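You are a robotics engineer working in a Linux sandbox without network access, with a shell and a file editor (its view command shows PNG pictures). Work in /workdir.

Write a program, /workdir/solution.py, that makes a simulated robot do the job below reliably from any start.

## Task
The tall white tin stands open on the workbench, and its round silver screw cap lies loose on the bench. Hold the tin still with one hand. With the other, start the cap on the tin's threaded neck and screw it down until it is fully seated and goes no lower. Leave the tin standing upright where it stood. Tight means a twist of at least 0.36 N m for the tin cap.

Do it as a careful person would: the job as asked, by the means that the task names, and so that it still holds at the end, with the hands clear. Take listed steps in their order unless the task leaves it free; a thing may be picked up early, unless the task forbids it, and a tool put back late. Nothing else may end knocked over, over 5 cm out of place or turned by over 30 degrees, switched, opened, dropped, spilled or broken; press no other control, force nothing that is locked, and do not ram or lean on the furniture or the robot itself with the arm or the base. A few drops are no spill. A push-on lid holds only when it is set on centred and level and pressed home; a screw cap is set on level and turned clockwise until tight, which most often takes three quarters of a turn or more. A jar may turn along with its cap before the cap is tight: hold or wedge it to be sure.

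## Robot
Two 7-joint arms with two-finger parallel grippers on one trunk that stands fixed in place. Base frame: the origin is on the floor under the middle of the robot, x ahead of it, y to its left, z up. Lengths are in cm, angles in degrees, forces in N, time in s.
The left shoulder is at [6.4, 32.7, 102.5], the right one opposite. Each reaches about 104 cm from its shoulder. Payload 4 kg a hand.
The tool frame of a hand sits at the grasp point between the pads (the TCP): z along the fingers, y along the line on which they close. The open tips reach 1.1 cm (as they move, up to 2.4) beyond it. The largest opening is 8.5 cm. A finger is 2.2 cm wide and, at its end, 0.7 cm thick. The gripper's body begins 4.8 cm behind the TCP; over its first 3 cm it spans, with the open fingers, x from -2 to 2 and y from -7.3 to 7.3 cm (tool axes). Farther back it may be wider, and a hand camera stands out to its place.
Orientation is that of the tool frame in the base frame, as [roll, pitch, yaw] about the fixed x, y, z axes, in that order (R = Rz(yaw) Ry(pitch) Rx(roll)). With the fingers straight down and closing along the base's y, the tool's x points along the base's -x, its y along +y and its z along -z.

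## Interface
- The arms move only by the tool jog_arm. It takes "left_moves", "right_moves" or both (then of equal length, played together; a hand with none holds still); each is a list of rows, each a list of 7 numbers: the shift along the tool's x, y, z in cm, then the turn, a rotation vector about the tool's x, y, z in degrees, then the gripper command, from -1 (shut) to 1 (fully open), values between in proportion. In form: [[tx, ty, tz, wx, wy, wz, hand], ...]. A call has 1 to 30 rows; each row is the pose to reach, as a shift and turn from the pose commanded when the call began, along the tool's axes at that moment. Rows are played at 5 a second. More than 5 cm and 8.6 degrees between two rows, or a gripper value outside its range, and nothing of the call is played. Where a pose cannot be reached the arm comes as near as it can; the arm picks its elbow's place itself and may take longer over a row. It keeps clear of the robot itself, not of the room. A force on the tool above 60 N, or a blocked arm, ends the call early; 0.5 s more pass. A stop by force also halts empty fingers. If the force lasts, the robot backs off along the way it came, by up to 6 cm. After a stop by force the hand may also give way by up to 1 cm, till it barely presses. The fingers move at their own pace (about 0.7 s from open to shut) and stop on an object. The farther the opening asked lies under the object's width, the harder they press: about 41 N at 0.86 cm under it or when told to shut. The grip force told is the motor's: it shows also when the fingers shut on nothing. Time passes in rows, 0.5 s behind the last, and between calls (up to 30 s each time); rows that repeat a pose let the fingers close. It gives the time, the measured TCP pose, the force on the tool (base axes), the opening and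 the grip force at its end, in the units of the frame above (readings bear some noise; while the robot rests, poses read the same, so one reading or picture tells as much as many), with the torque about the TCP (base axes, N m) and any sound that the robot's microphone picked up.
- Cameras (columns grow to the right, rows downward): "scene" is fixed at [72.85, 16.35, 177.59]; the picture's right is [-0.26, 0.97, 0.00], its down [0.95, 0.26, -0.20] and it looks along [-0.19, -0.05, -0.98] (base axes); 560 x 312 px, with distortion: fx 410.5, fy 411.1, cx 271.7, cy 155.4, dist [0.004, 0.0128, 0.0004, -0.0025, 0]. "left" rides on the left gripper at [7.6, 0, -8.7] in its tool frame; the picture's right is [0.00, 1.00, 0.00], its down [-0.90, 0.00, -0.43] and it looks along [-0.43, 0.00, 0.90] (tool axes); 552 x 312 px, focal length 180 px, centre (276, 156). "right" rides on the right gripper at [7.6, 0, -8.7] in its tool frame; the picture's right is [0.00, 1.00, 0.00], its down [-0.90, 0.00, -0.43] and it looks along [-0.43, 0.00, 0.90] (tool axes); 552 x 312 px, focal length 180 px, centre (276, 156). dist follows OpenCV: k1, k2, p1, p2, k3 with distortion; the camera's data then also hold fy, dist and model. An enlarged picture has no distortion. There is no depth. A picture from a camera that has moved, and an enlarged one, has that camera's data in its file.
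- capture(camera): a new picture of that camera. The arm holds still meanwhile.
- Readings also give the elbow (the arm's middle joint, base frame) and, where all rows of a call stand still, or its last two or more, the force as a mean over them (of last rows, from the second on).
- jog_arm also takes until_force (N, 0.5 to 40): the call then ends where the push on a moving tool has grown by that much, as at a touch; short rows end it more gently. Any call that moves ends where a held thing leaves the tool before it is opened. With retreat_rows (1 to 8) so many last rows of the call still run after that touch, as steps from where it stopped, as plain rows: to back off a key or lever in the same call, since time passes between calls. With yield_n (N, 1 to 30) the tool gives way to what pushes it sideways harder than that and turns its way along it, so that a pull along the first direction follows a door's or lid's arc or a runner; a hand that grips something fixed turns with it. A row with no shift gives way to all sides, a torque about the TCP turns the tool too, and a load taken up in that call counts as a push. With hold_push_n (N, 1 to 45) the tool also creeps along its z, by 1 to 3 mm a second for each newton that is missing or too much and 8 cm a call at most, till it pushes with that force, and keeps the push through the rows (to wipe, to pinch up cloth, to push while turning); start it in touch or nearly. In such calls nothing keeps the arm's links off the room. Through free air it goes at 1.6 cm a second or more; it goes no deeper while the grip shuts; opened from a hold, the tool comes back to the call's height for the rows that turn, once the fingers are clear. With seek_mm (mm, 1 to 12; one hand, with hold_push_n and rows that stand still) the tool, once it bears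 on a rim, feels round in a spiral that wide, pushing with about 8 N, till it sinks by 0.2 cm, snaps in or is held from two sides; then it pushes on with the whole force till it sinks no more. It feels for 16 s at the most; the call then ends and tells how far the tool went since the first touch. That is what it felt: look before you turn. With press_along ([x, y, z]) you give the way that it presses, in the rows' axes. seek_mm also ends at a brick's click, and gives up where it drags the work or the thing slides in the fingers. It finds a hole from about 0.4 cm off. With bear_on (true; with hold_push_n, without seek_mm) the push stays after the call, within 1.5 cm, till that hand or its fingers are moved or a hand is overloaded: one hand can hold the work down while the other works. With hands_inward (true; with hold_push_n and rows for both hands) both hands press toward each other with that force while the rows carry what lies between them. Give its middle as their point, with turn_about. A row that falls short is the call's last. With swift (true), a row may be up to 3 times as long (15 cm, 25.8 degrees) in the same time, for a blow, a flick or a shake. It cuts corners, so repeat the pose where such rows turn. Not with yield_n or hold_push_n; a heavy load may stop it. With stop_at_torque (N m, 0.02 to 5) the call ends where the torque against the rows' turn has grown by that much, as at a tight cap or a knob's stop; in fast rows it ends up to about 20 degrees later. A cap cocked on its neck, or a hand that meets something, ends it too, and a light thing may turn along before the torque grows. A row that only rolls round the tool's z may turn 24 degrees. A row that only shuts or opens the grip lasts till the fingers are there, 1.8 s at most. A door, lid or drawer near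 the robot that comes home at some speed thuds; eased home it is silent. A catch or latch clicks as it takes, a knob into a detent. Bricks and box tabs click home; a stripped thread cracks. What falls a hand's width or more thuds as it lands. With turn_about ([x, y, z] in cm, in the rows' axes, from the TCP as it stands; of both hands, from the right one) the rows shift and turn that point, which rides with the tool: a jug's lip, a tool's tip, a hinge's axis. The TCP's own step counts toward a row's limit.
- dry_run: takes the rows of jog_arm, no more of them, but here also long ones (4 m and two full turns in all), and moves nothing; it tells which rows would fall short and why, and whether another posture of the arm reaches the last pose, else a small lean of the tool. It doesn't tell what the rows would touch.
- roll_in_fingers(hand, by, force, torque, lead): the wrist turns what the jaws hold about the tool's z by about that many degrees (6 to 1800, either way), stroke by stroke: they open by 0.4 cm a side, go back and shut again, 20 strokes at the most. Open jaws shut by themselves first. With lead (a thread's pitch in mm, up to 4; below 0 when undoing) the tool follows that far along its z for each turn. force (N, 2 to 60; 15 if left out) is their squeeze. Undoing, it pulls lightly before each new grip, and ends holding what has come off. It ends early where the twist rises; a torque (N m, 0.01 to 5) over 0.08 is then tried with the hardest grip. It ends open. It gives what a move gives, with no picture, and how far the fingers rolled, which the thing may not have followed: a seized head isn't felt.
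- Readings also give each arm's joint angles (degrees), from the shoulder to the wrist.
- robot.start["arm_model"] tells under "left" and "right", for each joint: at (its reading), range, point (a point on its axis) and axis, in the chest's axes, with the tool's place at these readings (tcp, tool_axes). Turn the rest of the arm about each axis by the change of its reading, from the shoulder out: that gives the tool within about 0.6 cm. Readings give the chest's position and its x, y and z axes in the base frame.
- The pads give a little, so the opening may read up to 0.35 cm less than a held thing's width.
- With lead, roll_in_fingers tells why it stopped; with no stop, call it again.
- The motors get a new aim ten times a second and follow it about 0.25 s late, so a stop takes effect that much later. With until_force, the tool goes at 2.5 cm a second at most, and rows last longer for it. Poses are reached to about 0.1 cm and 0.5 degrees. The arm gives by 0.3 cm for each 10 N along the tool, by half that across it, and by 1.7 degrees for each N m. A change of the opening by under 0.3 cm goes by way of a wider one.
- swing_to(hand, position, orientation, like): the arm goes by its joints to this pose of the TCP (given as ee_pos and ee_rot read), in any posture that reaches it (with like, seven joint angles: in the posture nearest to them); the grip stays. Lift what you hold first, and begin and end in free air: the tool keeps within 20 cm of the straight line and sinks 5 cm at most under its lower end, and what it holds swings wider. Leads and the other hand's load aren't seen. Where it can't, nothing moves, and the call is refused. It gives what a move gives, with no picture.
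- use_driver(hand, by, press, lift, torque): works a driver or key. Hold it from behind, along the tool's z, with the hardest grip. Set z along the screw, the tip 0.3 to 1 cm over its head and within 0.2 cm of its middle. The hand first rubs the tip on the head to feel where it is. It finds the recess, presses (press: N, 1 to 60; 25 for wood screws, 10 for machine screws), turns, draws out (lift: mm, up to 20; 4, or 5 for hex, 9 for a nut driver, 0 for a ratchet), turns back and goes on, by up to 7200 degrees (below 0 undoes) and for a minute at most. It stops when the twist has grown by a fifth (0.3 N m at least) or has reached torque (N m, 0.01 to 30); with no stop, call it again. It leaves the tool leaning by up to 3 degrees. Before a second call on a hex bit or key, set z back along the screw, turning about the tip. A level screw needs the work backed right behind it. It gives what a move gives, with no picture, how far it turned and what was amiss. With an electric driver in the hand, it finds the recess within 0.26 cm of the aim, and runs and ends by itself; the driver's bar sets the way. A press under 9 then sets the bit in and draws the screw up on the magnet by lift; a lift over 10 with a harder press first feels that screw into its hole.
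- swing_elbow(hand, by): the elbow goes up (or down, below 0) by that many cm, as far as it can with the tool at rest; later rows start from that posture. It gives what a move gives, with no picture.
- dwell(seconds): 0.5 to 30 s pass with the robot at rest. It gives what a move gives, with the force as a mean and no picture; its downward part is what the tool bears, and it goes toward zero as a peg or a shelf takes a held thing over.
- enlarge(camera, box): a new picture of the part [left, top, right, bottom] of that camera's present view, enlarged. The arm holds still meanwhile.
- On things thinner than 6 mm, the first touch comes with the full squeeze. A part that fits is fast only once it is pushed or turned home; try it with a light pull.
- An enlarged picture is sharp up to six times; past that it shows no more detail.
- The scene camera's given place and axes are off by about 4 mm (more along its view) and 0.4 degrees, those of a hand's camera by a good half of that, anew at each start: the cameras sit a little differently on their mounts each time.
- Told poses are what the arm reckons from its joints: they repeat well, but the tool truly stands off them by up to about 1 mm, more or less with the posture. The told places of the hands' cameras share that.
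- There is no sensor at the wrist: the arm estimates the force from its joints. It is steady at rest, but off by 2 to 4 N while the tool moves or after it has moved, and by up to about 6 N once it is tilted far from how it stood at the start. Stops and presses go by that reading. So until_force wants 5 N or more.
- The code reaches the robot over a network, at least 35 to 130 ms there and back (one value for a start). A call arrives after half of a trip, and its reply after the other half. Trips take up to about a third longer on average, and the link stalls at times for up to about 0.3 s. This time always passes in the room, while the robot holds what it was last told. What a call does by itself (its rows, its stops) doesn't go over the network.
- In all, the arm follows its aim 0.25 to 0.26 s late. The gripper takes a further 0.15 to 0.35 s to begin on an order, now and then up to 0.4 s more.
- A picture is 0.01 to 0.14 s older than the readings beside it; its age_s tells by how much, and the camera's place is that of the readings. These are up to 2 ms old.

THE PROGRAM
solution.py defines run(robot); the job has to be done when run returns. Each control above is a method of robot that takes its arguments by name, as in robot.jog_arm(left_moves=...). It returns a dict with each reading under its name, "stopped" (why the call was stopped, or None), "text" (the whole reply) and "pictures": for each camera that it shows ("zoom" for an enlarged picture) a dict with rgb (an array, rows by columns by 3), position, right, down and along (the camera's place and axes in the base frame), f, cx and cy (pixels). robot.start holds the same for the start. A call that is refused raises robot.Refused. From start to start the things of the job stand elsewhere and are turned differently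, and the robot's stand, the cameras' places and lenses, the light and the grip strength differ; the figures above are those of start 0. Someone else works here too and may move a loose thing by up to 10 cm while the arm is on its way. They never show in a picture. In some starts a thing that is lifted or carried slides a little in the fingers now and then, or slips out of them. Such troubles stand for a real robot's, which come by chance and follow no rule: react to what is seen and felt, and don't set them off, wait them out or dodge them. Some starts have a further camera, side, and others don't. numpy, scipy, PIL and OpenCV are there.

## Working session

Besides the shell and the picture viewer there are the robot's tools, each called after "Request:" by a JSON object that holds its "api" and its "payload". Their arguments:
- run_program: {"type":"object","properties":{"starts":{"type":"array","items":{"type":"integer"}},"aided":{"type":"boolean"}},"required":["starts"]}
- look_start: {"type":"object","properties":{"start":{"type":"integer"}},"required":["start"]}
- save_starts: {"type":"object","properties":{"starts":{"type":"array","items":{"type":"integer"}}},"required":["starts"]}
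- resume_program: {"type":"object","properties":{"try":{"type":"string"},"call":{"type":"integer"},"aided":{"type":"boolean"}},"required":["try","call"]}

Start 0 reads:
clock: 0.0
left_ee_pos: [44.35, 31.43, 109.26]
left_ee_rot: [179.9, 0.0, -179.9]
left_wrist_force: [0.0, 0.0, 0.0]
left_moment: [0.0, 0.0, 0.0]
left_grip_width: 8.52
left_grip_force: 0.0
left_joint angles: [124.3, -26.3, 95.1, 88.6, 26.2, 89.1, 150.8]
left_elbow: [17.2, 47.2, 140.48]
right_ee_pos: [44.26, -12.52, 111.92]
right_ee_rot: [-180.0, 0.1, -180.0]
right_wrist_force: [0.0, 0.0, 0.0]
right_moment: [0.0, 0.0, 0.0]
right_grip_width: 8.52
right_grip_force: 0.0
right_joint angles: [7.6, 19.1, -30.7, 72.7, 9.7, 90.7, 143.2]
right_elbow: [19.41, -31.79, 142.3]
chest position: [0.0, 0.0, 102.47]
chest axes: [[1.0, 0.0, 0.0], [0.0, 1.0, 0.0], [0.0, 0.0, 1.0]]
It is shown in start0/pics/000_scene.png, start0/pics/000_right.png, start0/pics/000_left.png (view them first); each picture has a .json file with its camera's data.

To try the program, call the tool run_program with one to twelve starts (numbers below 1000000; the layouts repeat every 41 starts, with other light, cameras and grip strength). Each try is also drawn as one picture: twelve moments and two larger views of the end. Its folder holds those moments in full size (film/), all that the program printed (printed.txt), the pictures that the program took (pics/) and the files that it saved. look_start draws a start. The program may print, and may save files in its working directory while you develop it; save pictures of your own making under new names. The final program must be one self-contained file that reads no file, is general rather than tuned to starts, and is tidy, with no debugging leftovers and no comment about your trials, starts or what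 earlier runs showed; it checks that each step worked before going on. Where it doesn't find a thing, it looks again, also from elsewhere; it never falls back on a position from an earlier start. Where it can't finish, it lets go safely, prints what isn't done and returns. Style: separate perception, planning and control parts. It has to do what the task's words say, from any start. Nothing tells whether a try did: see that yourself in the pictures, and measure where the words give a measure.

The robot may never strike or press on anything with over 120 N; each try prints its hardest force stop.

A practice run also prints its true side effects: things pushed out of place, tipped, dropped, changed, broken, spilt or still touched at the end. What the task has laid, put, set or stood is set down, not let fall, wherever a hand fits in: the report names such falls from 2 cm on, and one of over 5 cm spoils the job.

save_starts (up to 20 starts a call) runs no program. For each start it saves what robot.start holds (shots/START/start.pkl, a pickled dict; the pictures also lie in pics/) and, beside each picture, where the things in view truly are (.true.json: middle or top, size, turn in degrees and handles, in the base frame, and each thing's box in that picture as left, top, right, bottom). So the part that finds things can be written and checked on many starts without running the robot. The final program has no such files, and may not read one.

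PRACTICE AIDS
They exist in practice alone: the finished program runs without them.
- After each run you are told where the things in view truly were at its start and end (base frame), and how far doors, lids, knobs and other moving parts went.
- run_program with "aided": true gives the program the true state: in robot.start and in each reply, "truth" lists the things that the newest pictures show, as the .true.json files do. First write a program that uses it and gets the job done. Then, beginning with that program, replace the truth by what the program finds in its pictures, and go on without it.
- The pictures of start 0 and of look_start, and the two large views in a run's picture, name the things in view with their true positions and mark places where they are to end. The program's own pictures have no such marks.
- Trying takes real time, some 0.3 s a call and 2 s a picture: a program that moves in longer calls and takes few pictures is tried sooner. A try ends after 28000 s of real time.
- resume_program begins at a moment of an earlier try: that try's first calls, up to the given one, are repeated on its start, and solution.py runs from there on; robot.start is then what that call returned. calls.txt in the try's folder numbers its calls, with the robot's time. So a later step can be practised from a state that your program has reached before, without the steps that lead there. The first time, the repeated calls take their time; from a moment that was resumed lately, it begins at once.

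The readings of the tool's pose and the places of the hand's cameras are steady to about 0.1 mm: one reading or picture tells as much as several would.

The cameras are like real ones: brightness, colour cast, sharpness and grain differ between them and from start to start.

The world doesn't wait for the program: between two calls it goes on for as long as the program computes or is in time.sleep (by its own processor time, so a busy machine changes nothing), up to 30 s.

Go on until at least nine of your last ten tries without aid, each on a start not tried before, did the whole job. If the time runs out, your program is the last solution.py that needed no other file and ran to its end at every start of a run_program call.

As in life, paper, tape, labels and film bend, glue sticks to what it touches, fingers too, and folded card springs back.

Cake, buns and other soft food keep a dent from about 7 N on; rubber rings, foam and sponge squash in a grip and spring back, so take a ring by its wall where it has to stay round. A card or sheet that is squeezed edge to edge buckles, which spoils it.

```bash
cd /workdir; ls -laR . | head -50; cat start0/pics/*.json; nproc; python3 -c "import cv2, scipy, numpy; print(cv2.__version__, scipy.__version__, numpy.__version__)"
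```

```text
.:
total 16
drwxr-xr-x  4 agent agent 4096 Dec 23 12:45 .
drwxr-xr-x 22 root  root  4096 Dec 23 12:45 ..
drwxr-xr-x  2 agent agent 4096 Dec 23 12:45 pics
drwxr-xr-x  3 agent agent 4096 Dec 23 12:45 start0

./pics:
total 8
drwxr-xr-x 2 agent agent 4096 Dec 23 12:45 .
drwxr-xr-x 4 agent agent 4096 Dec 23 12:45 ..

./start0:
total 12
drwxr-xr-x 3 agent agent 4096 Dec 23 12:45 .
drwxr-xr-x 4 agent agent 4096 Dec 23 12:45 ..
drwxr-xr-x 2 agent agent 4096 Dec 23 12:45 pics

./start0/pics:
total 768
drwxr-xr-x 2 agent agent   4096 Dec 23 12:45 .
drwxr-xr-x 3 agent agent   4096 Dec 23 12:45 ..
-rw-r--r-- 1 agent agent    191 Jan  1  1970 000_left.json
-rw-r--r-- 1 agent agent 269555 Jan  1  1970 000_left.png
-rw-r--r-- 1 agent agent    191 Jan  1  1970 000_right.json
-rw-r--r-- 1 agent agent 242418 Jan  1  1970 000_right.png
-rw-r--r-- 1 agent agent    273 Jan  1  1970 000_scene.json
-rw-r--r-- 1 agent agent 249372 Jan  1  1970 000_scene.png
{"position": [36.77, 31.33, 117.98], "right": [-0.0026, 1.0, 0.0014], "down": [0.903, 0.0017, 0.4295], "along": [0.4295, 0.0023, -0.903], "f": 180.5, "cx": 276.0, "cy": 156.0, "age_s": 0.065}{"position": [36.66, -12.52, 120.64], "right": [-0.0003, 1.0, -0.0002], "down": [0.9021, 0.0004, 0.4317], "along": [0.4317, 0.0, -0.9021], "f": 180.5, "cx": 276.0, "cy": 156.0, "age_s": 0.07}{"position": [72.85, 16.35, 177.59], "right": [-0.2618, 0.9651, 0.0], "down": [0.9463, 0.2567, -0.1965], "along": [-0.1897, -0.0514, -0.9805], "f": 410.5, "cx": 271.7, "cy": 155.4, "fy": 411.1, "dist": [0.004, 0.0128, 0.0004, -0.0025, 0], "model": "radial", "age_s": 0.064}2
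4.12.0 1.16.1 2.3.5
```

View /workdir/start0/pics/000_scene.png

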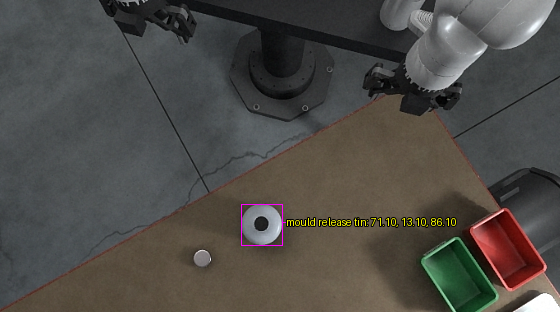

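View /workdir/start0/pics/000_right.png

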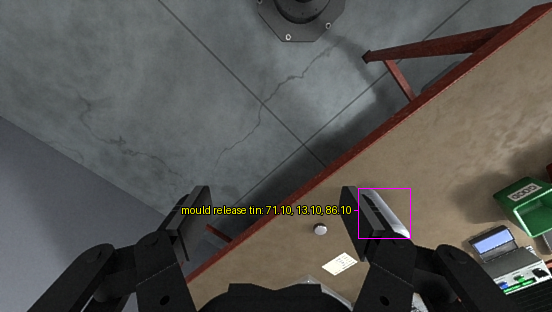

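View /workdir/start0/pics/000_left.png

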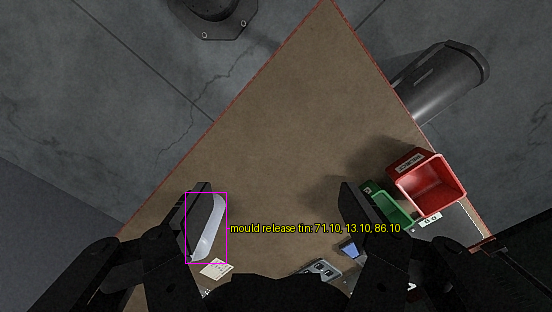

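Request:
{"api": "save_starts", "payload": {"starts": [0,1,2,3,4,5,6,7,8,9,10,11,12,13,14,15,16,17,18,19]}}

```text
shots/0: start.pkl, pics/000_scene.true.json, pics/000_right.true.json, pics/000_left.true.json
shots/1: start.pkl, pics/000_scene.true.json, pics/000_right.true.json, pics/000_left.true.json
shots/2: start.pkl, pics/000_scene.true.json, pics/000_right.true.json, pics/000_left.true.json
shots/3: start.pkl, pics/000_scene.true.json, pics/000_right.true.json, pics/000_left.true.json
shots/4: start.pkl, pics/000_scene.true.json, pics/000_right.true.json, pics/000_left.true.json
shots/5: start.pkl, pics/000_scene.true.json, pics/000_right.true.json, pics/000_left.true.json
shots/6: start.pkl, pics/000_scene.true.json, pics/000_right.true.json, pics/000_left.true.json
shots/7: start.pkl, pics/000_scene.true.json, pics/000_right.true.json, pics/000_left.true.json
shots/8: start.pkl, pics/000_scene.true.json, pics/000_right.true.json, pics/000_left.true.json
shots/9: start.pkl, pics/000_scene.true.json, pics/000_right.true.json, pics/000_left.true.json
shots/10: start.pkl, pics/000_scene.true.json, pics/000_right.true.json, pics/000_left.true.json
shots/11: start.pkl, pics/000_scene.true.json, pics/000_right.true.json, pics/000_left.true.json
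shots/12: start.pkl, pics/000_scene.true.json, pics/000_right.true.json, pics/000_left.true.json
shots/13: start.pkl, pics/000_scene.true.json, pics/000_right.true.json, pics/000_left.true.json
shots/14: start.pkl, pics/000_scene.true.json, pics/000_right.true.json, pics/000_left.true.json
shots/15: start.pkl, pics/000_scene.true.json, pics/000_right.true.json, pics/000_left.true.json, pics/000_side.true.json
shots/16: start.pkl, pics/000_scene.true.json, pics/000_right.true.json, pics/000_left.true.json
shots/17: start.pkl, pics/000_scene.true.json, pics/000_right.true.json, pics/000_left.true.json
shots/18: start.pkl, pics/000_scene.true.json, pics/000_right.true.json, pics/000_left.true.json
shots/19: start.pkl, pics/000_scene.true.json, pics/000_right.true.json, pics/000_left.true.json
```

```bash
cd /workdir; ls -R shots/0 shots/15; cat shots/0/pics/*.true.json; python3 -c "
import pickle, numpy as np
s=pickle.load(open('shots/0/start.pkl','rb'))
def show(d,i=0):
    for k,v in d.items():
        if isinstance(v,dict): print(' '*i,k); show(v,i+2)
        elif isinstance(v,np.ndarray) and v.size>20: print(' '*i,k,v.shape,v.dtype)
        else: print(' '*i,k,repr(v))
show(s)
"
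```

```text
shots/0:
pics
start.pkl

shots/0/pics:
000_left.json
000_left.png
000_left.true.json
000_right.json
000_right.png
000_right.true.json
000_scene.json
000_scene.png
000_scene.true.json

shots/15:
pics
start.pkl

shots/15/pics:
000_left.json
000_left.png
000_left.true.json
000_right.json
000_right.png
000_right.true.json
000_scene.json
000_scene.png
000_scene.true.json
000_side.json
000_side.png
000_side.true.json
{"time_s": 0.0, "things": [{"name": "mould release tin", "centre": [71.1, 13.1, 86.1], "size": [8.4, 8.4, 16.2], "yaw": -45.0, "tilt": 0, "foot_top_z": [78.0, 94.2], "box": [185, 192, 226, 263]}]}{"time_s": 0.0, "things": [{"name": "mould release tin", "centre": [71.1, 13.1, 86.1], "size": [8.4, 8.4, 16.2], "yaw": -45.0, "tilt": 0, "foot_top_z": [78.0, 94.2], "box": [358, 188, 410, 238]}]}{"time_s": 0.0, "things": [{"name": "mould release tin", "centre": [71.1, 13.1, 86.1], "size": [8.4, 8.4, 16.2], "yaw": -45.0, "tilt": 0, "foot_top_z": [78.0, 94.2], "box": [241, 204, 282, 245]}]} stopped None
 text 'clock: 0.0\nleft_ee_pos: [44.35, 31.43, 109.26]\nleft_ee_rot: [179.9, 0.0, -179.9]\nleft_wrist_force: [0.0, 0.0, 0.0]\nleft_moment: [0.0, 0.0, 0.0]\nleft_grip_width: 8.52\nleft_grip_force: 0.0\nleft_joint angles: [124.3, -26.3, 95.1, 88.6, 26.2, 89.1, 150.8]\nleft_elbow: [17.2, 47.2, 140.48]\nright_ee_pos: [44.26, -12.52, 111.92]\nright_ee_rot: [-180.0, 0.1, -180.0]\nright_wrist_force: [0.0, 0.0, 0.0]\nright_moment: [0.0, 0.0, 0.0]\nright_grip_width: 8.52\nright_grip_force: 0.0\nright_joint angles: [7.6, 19.1, -30.7, 72.7, 9.7, 90.7, 143.2]\nright_elbow: [19.41, -31.79, 142.3]\nchest position: [0.0, 0.0, 102.47]\nchest axes: [[1.0, 0.0, 0.0], [0.0, 1.0, 0.0], [0.0, 0.0, 1.0]]'
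 clock 0.0
 left_ee_pos [44.35, 31.43, 109.26]
 left_ee_rot [179.9, 0.0, -179.9]
 left_wrist_force [0.0, 0.0, 0.0]
 left_moment [0.0, 0.0, 0.0]
 left_grip_width 8.52
 left_grip_force 0.0
 left_joint angles [124.3, -26.3, 95.1, 88.6, 26.2, 89.1, 150.8]
 left_elbow [17.2, 47.2, 140.48]
 right_ee_pos [44.26, -12.52, 111.92]
 right_ee_rot [-180.0, 0.1, -180.0]
 right_wrist_force [0.0, 0.0, 0.0]
 right_moment [0.0, 0.0, 0.0]
 right_grip_width 8.52
 right_grip_force 0.0
 right_joint angles [7.6, 19.1, -30.7, 72.7, 9.7, 90.7, 143.2]
 right_elbow [19.41, -31.79, 142.3]
 chest position [0.0, 0.0, 102.47]
 chest axes [[1.0, 0.0, 0.0], [0.0, 1.0, 0.0], [0.0, 0.0, 1.0]]
 pictures
   scene
     position array([ 72.85,  16.35, 177.59])
     right array([-0.2618,  0.9651,  0.    ])
     down array([ 0.9463,  0.2567, -0.1965])
     along array([-0.1897, -0.0514, -0.9805])
     f 410.5
     cx 271.7
     cy 155.4
     fy 411.1
     dist array([ 0.004 ,  0.0128,  0.0004, -0.0025,  0.    ])
     model 'radial'
     age_s 0.064
     rgb (312, 560, 3) uint8
   right
     position array([ 36.66, -12.52, 120.64])
     right array([-3.e-04,  1.e+00, -2.e-04])
     down array([9.021e-01, 4.000e-04, 4.317e-01])
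     along array([ 0.4317,  0.    , -0.9021])
     f 180.5
     cx 276.0
     cy 156.0
     age_s 0.07
     rgb (312, 552, 3) uint8
   left
     position array([ 36.77,  31.33, 117.98])
     right array([-0.0026,  1.    ,  0.0014])
     down array([0.903 , 0.0017, 0.4295])
     along array([ 0.4295,  0.0023, -0.903 ])
     f 180.5
     cx 276.0
     cy 156.0
     age_s 0.065
     rgb (312, 552, 3) uint8
 arm_model
   left
     at [124.3, -26.29, 95.1, 88.61, 26.22, 89.06, 150.79]
     range [[-175.0, 175.0], [-126.0, 126.0], [-175.0, 175.0], [2.0, 145.0], [-175.0, 175.0], [-117.0, 117.0], [-175.0, 175.0]]
     point [[6.0, 33.0, -12.84], [6.44, 32.7, 0.0], [12.22, 40.04, 18.86], [17.2, 47.23, 38.01], [35.13, 36.59, 37.92], [44.38, 31.42, 37.73], [44.36, 31.43, 20.99]]
     axis [[0.0, 0.0, -1.0], [0.8261, -0.5635, 0.0], [0.2496, 0.3659, 0.8966], [0.4298, 0.7878, -0.4412], [0.8736, -0.4864, -0.0176], [0.4865, 0.8737, 0.0007], [-0.0007, 0.0012, -1.0]]
     slides [False, False, False, False, False, False, False]
     tcp [44.35, 31.44, 6.78]
     tool_axes [[-1.0, -0.0017, 0.0007], [-0.0017, 1.0, 0.0012], [-0.0007, 0.0012, -1.0]]
   right
     at [7.6, 19.11, -30.67, 72.66, 9.66, 90.69, 143.23]
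     range [[-175.0, 175.0], [-126.0, 126.0], [-175.0, 175.0], [2.0, 145.0], [-175.0, 175.0], [-117.0, 117.0], [-175.0, 175.0]]
     point [[6.0, -33.0, -12.84], [6.07, -33.53, 0.0], [12.98, -33.25, 19.88], [19.43, -31.84, 39.86], [35.76, -18.87, 40.24], [44.23, -12.52, 40.38], [44.24, -12.51, 23.63]]
     axis [[0.0, 0.0, 1.0], [-0.1322, 0.9912, 0.0], [-0.3245, -0.0433, -0.9449], [-0.5915, 0.7888, 0.167], [-0.8013, -0.5981, -0.0129], [-0.5981, 0.8014, -0.0009], [-0.0012, 0.0003, 1.0]]
     slides [False, False, False, False, False, False, False]
     tcp [44.26, -12.52, 9.43]
     tool_axes [[-1.0, 0.0006, -0.0012], [0.0006, 1.0, -0.0003], [0.0012, -0.0003, -1.0]]
```

Request:
{"api": "save_starts", "payload": {"starts": [20,21,22,23,24,25,26,27,28,29,30,31,32,33,34,35,36,37,38,39]}}

```text
shots/20: start.pkl, pics/000_scene.true.json, pics/000_right.true.json, pics/000_left.true.json
shots/21: start.pkl, pics/000_scene.true.json, pics/000_right.true.json, pics/000_left.true.json
shots/22: start.pkl, pics/000_scene.true.json, pics/000_right.true.json, pics/000_left.true.json
shots/23: start.pkl, pics/000_scene.true.json, pics/000_right.true.json, pics/000_left.true.json
shots/24: start.pkl, pics/000_scene.true.json, pics/000_right.true.json, pics/000_left.true.json
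shots/25: start.pkl, pics/000_scene.true.json, pics/000_right.true.json, pics/000_left.true.json
shots/26: start.pkl, pics/000_scene.true.json, pics/000_right.true.json, pics/000_left.true.json
shots/27: start.pkl, pics/000_scene.true.json, pics/000_right.true.json, pics/000_left.true.json
shots/28: start.pkl, pics/000_scene.true.json, pics/000_right.true.json, pics/000_left.true.json
shots/29: start.pkl, pics/000_scene.true.json, pics/000_right.true.json, pics/000_left.true.json
shots/30: start.pkl, pics/000_scene.true.json, pics/000_right.true.json, pics/000_left.true.json
shots/31: start.pkl, pics/000_scene.true.json, pics/000_right.true.json, pics/000_left.true.json
shots/32: start.pkl, pics/000_scene.true.json, pics/000_right.true.json, pics/000_left.true.json
shots/33: start.pkl, pics/000_scene.true.json, pics/000_right.true.json, pics/000_left.true.json
shots/34: start.pkl, pics/000_scene.true.json, pics/000_right.true.json, pics/000_left.true.json
shots/35: start.pkl, pics/000_scene.true.json, pics/000_right.true.json, pics/000_left.true.json
shots/36: start.pkl, pics/000_scene.true.json, pics/000_right.true.json, pics/000_left.true.json
shots/37: start.pkl, pics/000_scene.true.json, pics/000_right.true.json, pics/000_left.true.json
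shots/38: start.pkl, pics/000_scene.true.json, pics/000_right.true.json, pics/000_left.true.json
shots/39: start.pkl, pics/000_scene.true.json, pics/000_right.true.json, pics/000_left.true.json
```

```bash
cd /workdir; mkdir -p dev; cat > dev/ov.py <<'E'
import pickle, json, glob, numpy as np, cv2
ims=[]
for i in range(40):
    s=pickle.load(open(f'shots/{i}/start.pkl','rb'))
    t=json.load(open(f'shots/{i}/pics/000_scene.true.json'))['things']
    p=s['pictures']['scene']
    print(i,[(x['name'],x['centre'],x['size'],x['foot_top_z']) for x in t], 'cam',p['position'],np.round(p['along'],2),p['f'],p['rgb'].shape[:2], 'L',s['left_ee_pos'],'R',s['right_ee_pos'],s['chest position'], list(s['pictures']))
    im=cv2.resize(p['rgb'][:,:,::-1],(560,312)).copy()
    cv2.putText(im,str(i),(5,25),0,0.9,(0,255,255),2)
    ims.append(im)
for k in range(4):
    sub=ims[k*12:(k+1)*12]
    while len(sub)%3: sub.append(np.zeros_like(ims[0]))
    cv2.imwrite(f'dev/ov{k}.png',np.vstack([np.hstack(sub[j:j+3]) for j in range(0,len(sub),3)]))
E
python3 dev/ov.py
```

```text
0 [('mould release tin', [71.1, 13.1, 86.1], [8.4, 8.4, 16.2], [78.0, 94.2])] cam [ 72.85  16.35 177.59] [-0.19 -0.05 -0.98] 410.5 (312, 560) L [44.35, 31.43, 109.26] R [44.26, -12.52, 111.92] [0.0, 0.0, 102.47] ['scene', 'right', 'left']
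1 [('mould release tin', [67.5, 9.6, 86.1], [8.4, 8.4, 16.2], [78.0, 94.2]), ('good bin', [67.2, 54.5, 81.0], [10.0, 15.0, 6.0], [78.0, 84.0])] cam [ 71.34   9.7  175.59] [-0.2  -0.03 -0.98] 342.9 (312, 560) L [47.48, 26.47, 109.09] R [36.14, -10.51, 114.19] [0.0, -0.0, 102.47] ['scene', 'right', 'left']
2 [('mould release tin', [67.5, 9.6, 86.1], [8.4, 8.4, 16.2], [78.0, 94.2])] cam [ 64.08  -2.21 177.74] [-0.17  0.04 -0.99] 316.8 (312, 560) L [39.92, 22.77, 115.41] R [43.41, -15.26, 107.39] [-0.01, 0.01, 102.47] ['scene', 'right', 'left']
3 [('mould release tin', [71.1, -8.1, 86.1], [8.4, 8.4, 16.2], [78.0, 94.2])] cam [ 70.   -20.46 178.01] [-0.14  0.19 -0.97] 356.1 (312, 560) L [37.21, 5.64, 115.35] R [46.59, -27.99, 108.1] [0.01, -0.01, 102.47] ['scene', 'right', 'left']
4 [('mould release tin', [71.1, 6.0, 86.1], [8.4, 8.4, 16.2], [78.0, 94.2])] cam [ 71.8    1.2  178.14] [-0.25  0.04 -0.97] 277.8 (312, 560) L [41.21, 20.34, 108.09] R [36.15, -10.49, 117.8] [-0.01, 0.0, 102.49] ['scene', 'right', 'left']
5 [('mould release tin', [49.5, -36.0, 86.1], [8.4, 8.4, 16.2], [78.0, 94.2]), ('tin cap', [49.0, -52.0, 78.7], [4.0, 4.0, 1.5], [78.0, 79.5])] cam [ 59.46 -34.86 173.53] [-0.26 -0.02 -0.97] 425.0 (312, 560) L [45.27, -8.07, 109.43] R [29.49, -45.64, 111.63] [-0.01, 0.0, 102.48] ['scene', 'right', 'left']
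6 [('mould release tin', [67.5, 2.5, 86.1], [8.4, 8.4, 16.2], [78.0, 94.2])] cam [ 71.7    4.47 175.9 ] [-0.23 -0.06 -0.97] 395.1 (312, 560) L [42.5, 17.51, 108.77] R [40.7, -21.25, 116.14] [-0.01, -0.01, 102.48] ['scene', 'right', 'left']
7 [('mould release tin', [67.5, 9.5, 86.1], [8.4, 8.4, 16.2], [78.0, 94.2]), ('good bin', [67.2, 54.4, 81.0], [10.0, 15.0, 6.0], [78.0, 84.0])] cam [ 79.65   7.14 173.52] [-0.29  0.01 -0.96] 425.0 (312, 560) L [46.69, 27.77, 108.53] R [42.86, -16.66, 107.38] [0.02, 0.01, 102.48] ['scene', 'right', 'left']
8 [('mould release tin', [67.5, 9.6, 86.1], [8.4, 8.4, 16.2], [78.0, 94.2])] cam [ 67.6   14.25 176.95] [-0.14 -0.22 -0.96] 425.0 (312, 560) L [39.45, 23.65, 114.48] R [36.46, -9.37, 113.87] [0.0, 0.01, 102.47] ['scene', 'right', 'left']
9 [('mould release tin', [71.1, 6.0, 86.1], [8.4, 8.4, 16.2], [78.0, 94.2])] cam [ 82.18   0.39 175.3 ] [-0.29  0.03 -0.96] 390.5 (312, 560) L [40.46, 21.8, 111.99] R [42.94, -16.49, 112.15] [-0.01, -0.01, 102.48] ['scene', 'right', 'left']
10 [('mould release tin', [78.1, 6.0, 86.1], [8.4, 8.4, 16.2], [78.0, 94.2])] cam [ 76.63   3.7  182.11] [-0.21  0.02 -0.98] 299.4 (312, 560) L [34.04, 16.05, 117.69] R [40.96, -20.9, 108.43] [0.01, -0.01, 102.48] ['scene', 'right', 'left']
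11 [('mould release tin', [67.5, 2.5, 86.1], [8.4, 8.4, 16.2], [78.0, 94.2])] cam [ 75.39  -6.83 174.87] [-0.22  0.04 -0.97] 418.2 (312, 560) L [42.62, 17.25, 111.23] R [41.85, -19.1, 116.38] [0.0, 0.0, 102.48] ['scene', 'right', 'left']
12 [('mould release tin', [67.5, 16.6, 86.1], [8.4, 8.4, 16.2], [78.0, 94.2])] cam [ 75.45  16.76 209.91] [-0.2  -0.11 -0.97] 425.0 (312, 560) L [40.72, 21.33, 116.2] R [37.01, -7.04, 113.35] [-0.01, -0.0, 102.49] ['scene', 'right', 'left']
13 [('mould release tin', [71.1, -1.0, 86.1], [8.4, 8.4, 16.2], [78.0, 94.2])] cam [ 68.59 -11.18 176.67] [-0.1   0.13 -0.99] 395.3 (312, 560) L [44.64, 11.01, 112.39] R [42.64, -17.35, 115.1] [-0.01, -0.0, 102.48] ['scene', 'right', 'left']
14 [('mould release tin', [71.1, -1.0, 86.1], [8.4, 8.4, 16.2], [78.0, 94.2])] cam [ 66.09   8.63 178.23] [-0.05 -0.26 -0.96] 425.0 (312, 560) L [35.8, 11.53, 117.68] R [42.33, -17.99, 113.85] [-0.0, 0.01, 102.5] ['scene', 'right', 'left']
15 [('mould release tin', [44.5, -41.0, 86.1], [8.4, 8.4, 16.2], [78.0, 94.2]), ('tin cap', [44.0, -57.0, 78.7], [4.0, 4.0, 1.5], [78.0, 79.5]), ('batch card', [63.5, -63.5, 78.0], [10.5, 7.4, 0.0], [78.0, 78.0])] cam [ 65.87 -30.72 173.53] [-0.38  0.02 -0.92] 425.0 (312, 560) L [45.73, -4.79, 115.13] R [40.16, -48.14, 111.79] [-0.01, -0.0, 102.49] ['scene', 'right', 'left', 'side']
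16 [('mould release tin', [64.0, 6.0, 86.1], [8.4, 8.4, 16.2], [78.0, 94.2]), ('good bin', [63.6, 50.9, 81.0], [10.0, 15.0, 6.0], [78.0, 84.0]), ('reject bin', [54.4, 60.1, 81.0], [10.0, 15.0, 6.0], [78.0, 84.0])] cam [ 78.63  10.35 208.32] [-0.22 -0.04 -0.97] 425.0 (312, 560) L [47.39, 26.67, 107.7] R [42.15, -18.41, 108.97] [-0.0, -0.0, 102.47] ['scene', 'right', 'left']
17 [('mould release tin', [71.1, 6.0, 86.1], [8.4, 8.4, 16.2], [78.0, 94.2])] cam [ 79.69 -11.26 212.38] [-0.2   0.16 -0.97] 425.0 (312, 560) L [33.88, 16.44, 117.03] R [35.99, -11.07, 115.27] [0.03, -0.01, 102.48] ['scene', 'right', 'left']
18 [('mould release tin', [71.1, -8.1, 86.1], [8.4, 8.4, 16.2], [78.0, 94.2])] cam [ 81.96  -3.82 175.17] [-0.32 -0.05 -0.95] 405.1 (312, 560) L [36.98, 6.77, 113.58] R [39.6, -23.37, 112.4] [0.0, 0.0, 102.48] ['scene', 'right', 'left']
19 [('mould release tin', [67.5, 2.5, 86.1], [8.4, 8.4, 16.2], [78.0, 94.2])] cam [ 63.51  -6.83 178.05] [-0.1   0.13 -0.99] 371.4 (312, 560) L [35.59, 12.13, 117.3] R [35.15, -13.35, 115.76] [0.01, 0.0, 102.47] ['scene', 'right', 'left']
20 [('mould release tin', [71.1, 13.1, 86.1], [8.4, 8.4, 16.2], [78.0, 94.2])] cam [ 73.99  11.4  178.68] [-0.3  -0.   -0.95] 275.2 (312, 560) L [38.46, 25.2, 117.96] R [35.21, -13.19, 116.56] [0.01, -0.0, 102.49] ['scene', 'right', 'left']
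21 [('mould release tin', [71.1, 13.1, 86.1], [8.4, 8.4, 16.2], [78.0, 94.2])] cam [ 73.36   6.73 177.36] [-0.19  0.07 -0.98] 339.9 (312, 560) L [45.96, 29.16, 111.44] R [44.18, -12.81, 111.16] [0.01, -0.01, 102.5] ['scene', 'right', 'left']
22 [('mould release tin', [67.5, 16.6, 86.1], [8.4, 8.4, 16.2], [78.0, 94.2])] cam [ 79.55  14.02 172.76] [-0.29 -0.03 -0.96] 425.0 (312, 560) L [45.51, 29.59, 107.58] R [44.83, -10.37, 107.27] [0.0, 0.01, 102.47] ['scene', 'right', 'left']
23 [('mould release tin', [74.6, -4.6, 86.1], [8.4, 8.4, 16.2], [78.0, 94.2])] cam [ 77.29 -16.83 178.44] [-0.2   0.19 -0.96] 324.0 (312, 560) L [36.34, 9.78, 115.32] R [41.85, -19.11, 108.25] [0.02, 0.02, 102.49] ['scene', 'right', 'left']
24 [('mould release tin', [74.6, 16.6, 86.1], [8.4, 8.4, 16.2], [78.0, 94.2])] cam [ 69.1   18.64 178.82] [-0.09 -0.24 -0.97] 413.5 (312, 560) L [47.76, 25.96, 109.0] R [35.95, -11.07, 114.7] [0.01, -0.01, 102.48] ['scene', 'right', 'left']
25 [('mould release tin', [74.6, 2.5, 86.1], [8.4, 8.4, 16.2], [78.0, 94.2])] cam [ 65.85  -1.25 180.3 ] [-0.11 -0.11 -0.99] 385.1 (312, 560) L [43.5, 14.83, 109.72] R [40.95, -20.94, 114.59] [-0.0, -0.0, 102.48] ['scene', 'right', 'left']
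26 [('mould release tin', [64.0, 13.1, 86.1], [8.4, 8.4, 16.2], [78.0, 94.2])] cam [ 60.47  13.03 175.05] [-0.09 -0.18 -0.98] 425.0 (312, 560) L [41.23, 20.25, 113.46] R [36.9, -7.35, 117.25] [-0.01, -0.01, 102.48] ['scene', 'right', 'left']
27 [('mould release tin', [74.6, 2.5, 86.1], [8.4, 8.4, 16.2], [78.0, 94.2])] cam [ 69.78  -5.37 180.35] [-0.2  -0.02 -0.98] 282.9 (312, 560) L [35.95, 11.13, 116.44] R [47.81, -25.79, 107.64] [-0.0, -0.01, 102.48] ['scene', 'right', 'left']
28 [('mould release tin', [74.6, 16.6, 86.1], [8.4, 8.4, 16.2], [78.0, 94.2])] cam [ 73.27  27.33 174.89] [-0.1  -0.31 -0.95] 425.0 (312, 560) L [47.55, 26.39, 107.48] R [45.39, -7.13, 109.32] [0.0, 0.02, 102.48] ['scene', 'right', 'left']
29 [('mould release tin', [44.5, -41.0, 86.1], [8.4, 8.4, 16.2], [78.0, 94.2]), ('tin cap', [44.0, -57.0, 78.7], [4.0, 4.0, 1.5], [78.0, 79.5]), ('batch card', [63.5, -63.5, 78.0], [10.5, 7.4, 0.0], [78.0, 78.0])] cam [ 52.37 -35.88 177.94] [-0.2  -0.04 -0.98] 425.0 (312, 560) L [37.4, -3.2, 105.27] R [41.91, -56.25, 108.16] [-0.0, 0.02, 102.5] ['scene', 'right', 'left']
30 [('mould release tin', [71.1, -8.1, 86.1], [8.4, 8.4, 16.2], [78.0, 94.2])] cam [ 78.94 -18.46 175.02] [-0.25  0.09 -0.97] 380.2 (312, 560) L [45.25, 8.15, 109.15] R [40.2, -22.44, 117.45] [0.0, -0.0, 102.47] ['scene', 'right', 'left']
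31 [('mould release tin', [67.5, 16.6, 86.1], [8.4, 8.4, 16.2], [78.0, 94.2])] cam [ 68.21   7.73 211.49] [-0.11  0.02 -0.99] 425.0 (312, 560) L [39.11, 24.16, 115.69] R [45.2, -8.52, 112.14] [-0.0, -0.01, 102.48] ['scene', 'right', 'left']
32 [('mould release tin', [49.5, -36.0, 86.1], [8.4, 8.4, 16.2], [78.0, 94.2]), ('tin cap', [49.0, -52.0, 78.7], [4.0, 4.0, 1.5], [78.0, 79.5]), ('batch card', [68.5, -58.5, 78.0], [10.5, 7.4, 0.0], [78.0, 78.0])] cam [ 58.87 -43.76 176.12] [-0.27  0.1  -0.96] 425.0 (312, 560) L [46.01, -0.73, 118.28] R [43.94, -56.54, 108.0] [0.01, -0.01, 102.48] ['scene', 'right', 'left']
33 [('mould release tin', [67.5, 2.5, 86.1], [8.4, 8.4, 16.2], [78.0, 94.2])] cam [ 61.66   3.02 177.7 ] [-0.14 -0.03 -0.99] 339.0 (312, 560) L [42.49, 17.65, 112.53] R [35.29, -12.8, 117.54] [-0.01, -0.01, 102.47] ['scene', 'right', 'left']
34 [('mould release tin', [71.1, -1.1, 86.1], [8.4, 8.4, 16.2], [78.0, 94.2])] cam [ 60.88  -4.69 180.21] [-0.04  0.08 -1.  ] 359.6 (312, 560) L [35.34, 12.91, 117.93] R [42.82, -16.75, 109.17] [-0.02, 0.0, 102.51] ['scene', 'right', 'left']
35 [('mould release tin', [71.1, 13.1, 86.1], [8.4, 8.4, 16.2], [78.0, 94.2])] cam [ 76.53  11.57 175.26] [-0.23 -0.11 -0.97] 425.0 (312, 560) L [41.11, 20.57, 111.11] R [44.78, -10.5, 109.64] [-0.01, 0.0, 102.47] ['scene', 'right', 'left']
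36 [('mould release tin', [71.1, -8.1, 86.1], [8.4, 8.4, 16.2], [78.0, 94.2])] cam [ 61.9   -6.65 181.31] [-0.12  0.   -0.99] 294.4 (312, 560) L [35.73, 11.87, 116.29] R [41.14, -20.43, 112.71] [-0.0, 0.0, 102.45] ['scene', 'right', 'left']
37 [('mould release tin', [67.5, 9.6, 86.1], [8.4, 8.4, 16.2], [78.0, 94.2])] cam [ 73.82   4.06 175.59] [-0.21  0.02 -0.98] 403.9 (312, 560) L [39.54, 23.44, 111.67] R [44.42, -11.92, 110.51] [0.02, -0.0, 102.49] ['scene', 'right', 'left']
38 [('mould release tin', [64.0, -1.1, 86.1], [8.4, 8.4, 16.2], [78.0, 94.2])] cam [ 65.89   4.79 175.58] [-0.17 -0.2  -0.97] 425.0 (312, 560) L [35.55, 12.14, 117.73] R [41.89, -18.91, 114.0] [-0.0, -0.01, 102.48] ['scene', 'right', 'left']
39 [('mould release tin', [64.0, -1.0, 86.1], [8.4, 8.4, 16.2], [78.0, 94.2]), ('tin cap', [75.0, -12.7, 78.7], [4.0, 4.0, 1.5], [78.0, 79.5])] cam [ 59.73 -10.85 176.58] [-0.05  0.07 -1.  ] 425.0 (312, 560) L [42.84, 16.61, 114.0] R [47.69, -26.25, 107.88] [-0.0, -0.01, 102.47] ['scene', 'right', 'left']
```

View /workdir/dev/ov0.png

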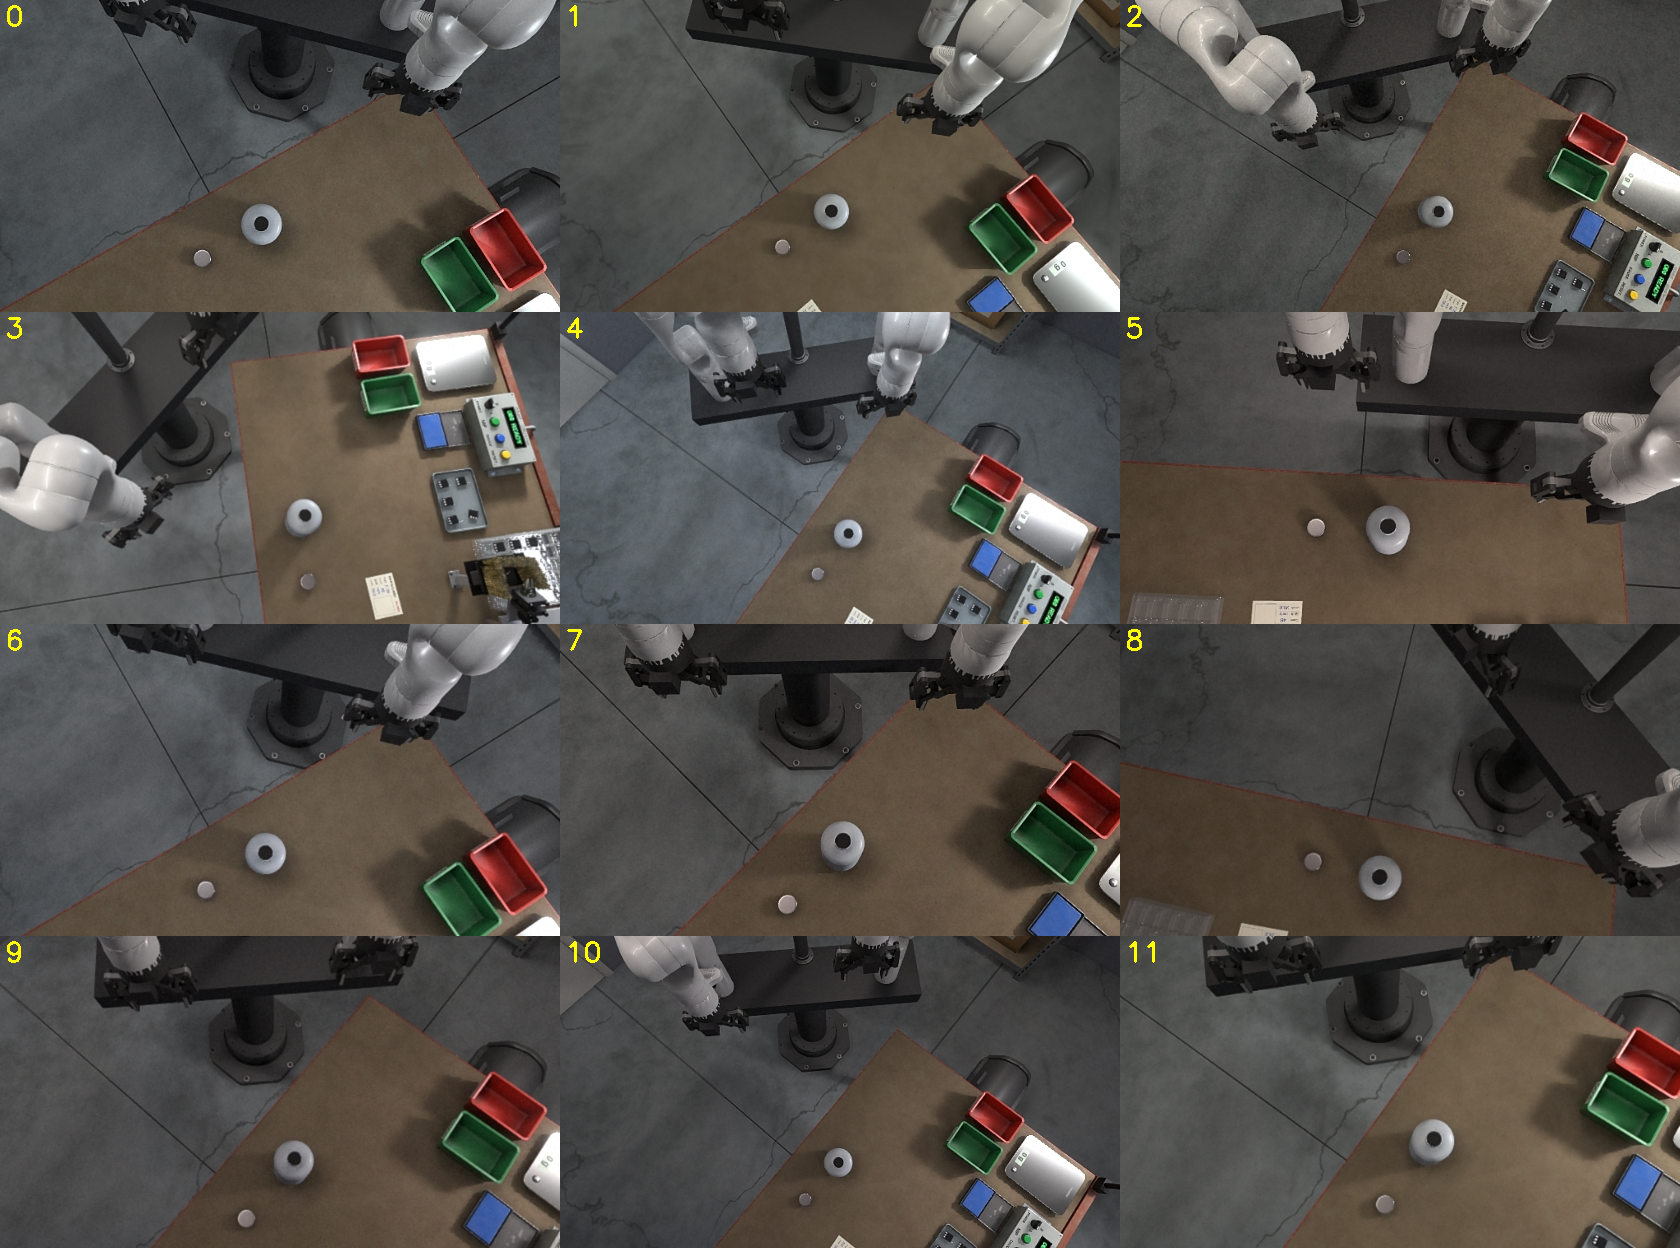

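View /workdir/dev/ov1.png

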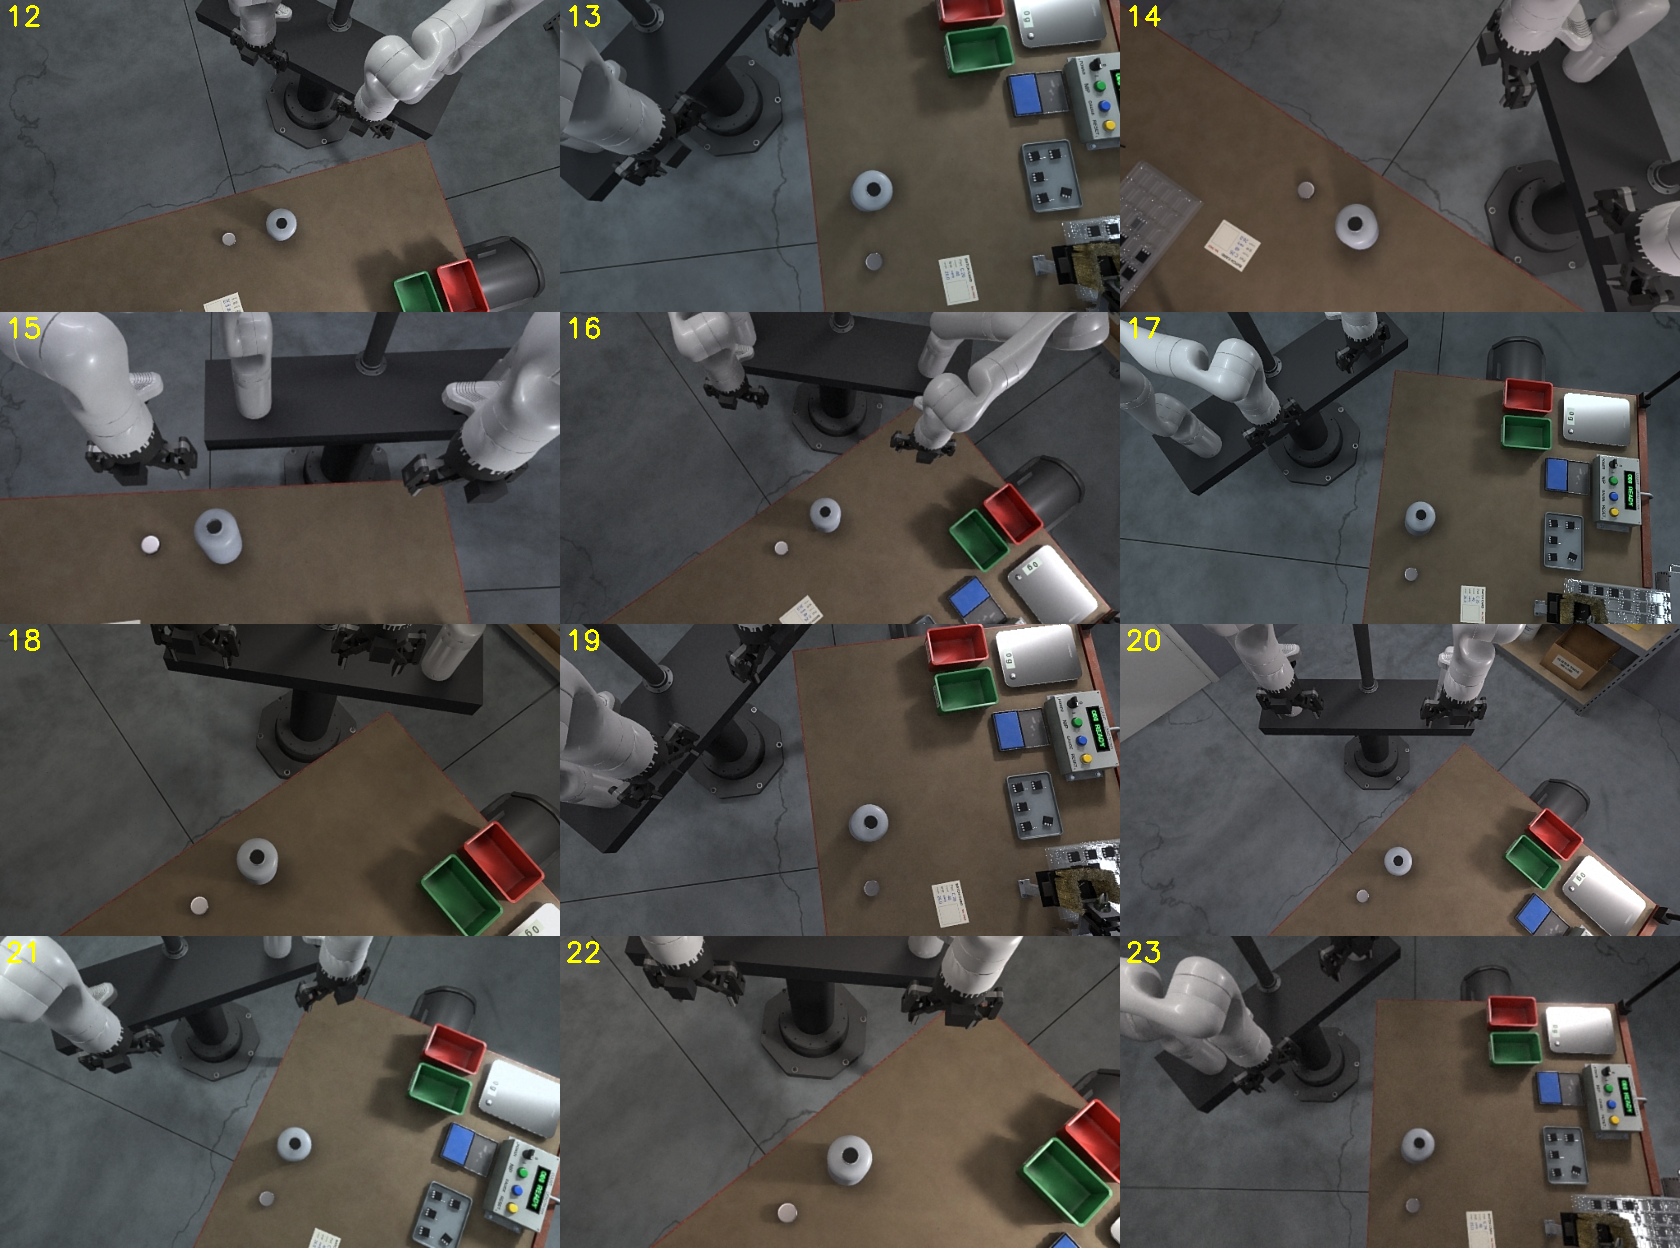

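```bash
cd /workdir; cat shots/15/pics/000_side.json; echo; cat shots/15/pics/*.true.json; python3 -c "
import cv2,numpy as np
a=[cv2.imread(f'shots/15/pics/000_{c}.png') for c in ['side','left','right']]
print([x.shape for x in a])
a=[cv2.resize(x,(1120,624),interpolation=cv2.INTER_CUBIC) for x in a]
cv2.imwrite('dev/t.png',np.vstack(a[:3]))"
```

```text
{"position": [-28.38, -102.6, 156.91], "right": [0.6944, -0.7196, 0.0], "down": [-0.3578, -0.3453, -0.8676], "along": [0.6244, 0.6024, -0.4973], "f": 681.4, "cx": 440.0, "cy": 248.0, "age_s": 0.044}
{"time_s": 0.0, "things": [{"name": "mould release tin", "centre": [44.5, -41.0, 86.1], "size": [8.4, 8.4, 16.2], "yaw": -90.0, "tilt": 0, "foot_top_z": [78.0, 94.2], "box": [45, 81, 147, 134]}, {"name": "tin cap", "centre": [44.0, -57.0, 78.7], "size": [4.0, 4.0, 1.5], "yaw": -90.0, "tilt": 0, "foot_top_z": [78.0, 79.5]}, {"name": "batch card", "centre": [63.5, -63.5, 78.0], "size": [10.5, 7.4, 0.0], "yaw": -87.0, "tilt": 0, "foot_top_z": [78.0, 78.0], "box": [51, 155, 98, 179]}]}{"time_s": 0.0, "things": [{"name": "mould release tin", "centre": [44.5, -41.0, 86.1], "size": [8.4, 8.4, 16.2], "yaw": -90.0, "tilt": 0, "foot_top_z": [78.0, 94.2], "box": [289, 107, 343, 168]}, {"name": "tin cap", "centre": [44.0, -57.0, 78.7], "size": [4.0, 4.0, 1.5], "yaw": -90.0, "tilt": 0, "foot_top_z": [78.0, 79.5], "box": [230, 114, 248, 133]}, {"name": "batch card", "centre": [63.5, -63.5, 78.0], "size": [10.5, 7.4, 0.0], "yaw": -87.0, "tilt": 0, "foot_top_z": [78.0, 78.0], "box": [202, 178, 243, 200]}]}{"time_s": 0.0, "things": [{"name": "mould release tin", "centre": [44.5, -41.0, 86.1], "size": [8.4, 8.4, 16.2], "yaw": -90.0, "tilt": 0, "foot_top_z": [78.0, 94.2], "box": [194, 197, 242, 252]}, {"name": "tin cap", "centre": [44.0, -57.0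, 78.7], "size": [4.0, 4.0, 1.5], "yaw": -90.0, "tilt": 0, "foot_top_z": [78.0, 79.5], "box": [141, 224, 161, 243]}, {"name": "batch card", "centre": [63.5, -63.5, 78.0], "size": [10.5, 7.4, 0.0], "yaw": -87.0, "tilt": 0, "foot_top_z": [78.0, 78.0], "box": [89, 308, 140, 317]}]}{"time_s": 0.0, "things": [{"name": "mould release tin", "centre": [44.5, -41.0, 86.1], "size": [8.4, 8.4, 16.2], "yaw": -90.0, "tilt": 0, "foot_top_z": [78.0, 94.2], "box": [454, 285, 505, 382]}, {"name": "tin cap", "centre": [44.0, -57.0, 78.7], "size": [4.0, 4.0, 1.5], "yaw": -90.0, "tilt": 0, "foot_top_z": [78.0, 79.5], "box": [537, 396, 563, 420]}, {"name": "batch card", "centre": [63.5, -63.5, 78.0], "size": [10.5, 7.4, 0.0], "yaw": -87.0, "tilt": 0, "foot_top_z": [78.0, 78.0], "box": [608, 350, 683, 397]}]}[(496, 880, 3), (312, 552, 3), (312, 552, 3)]
```

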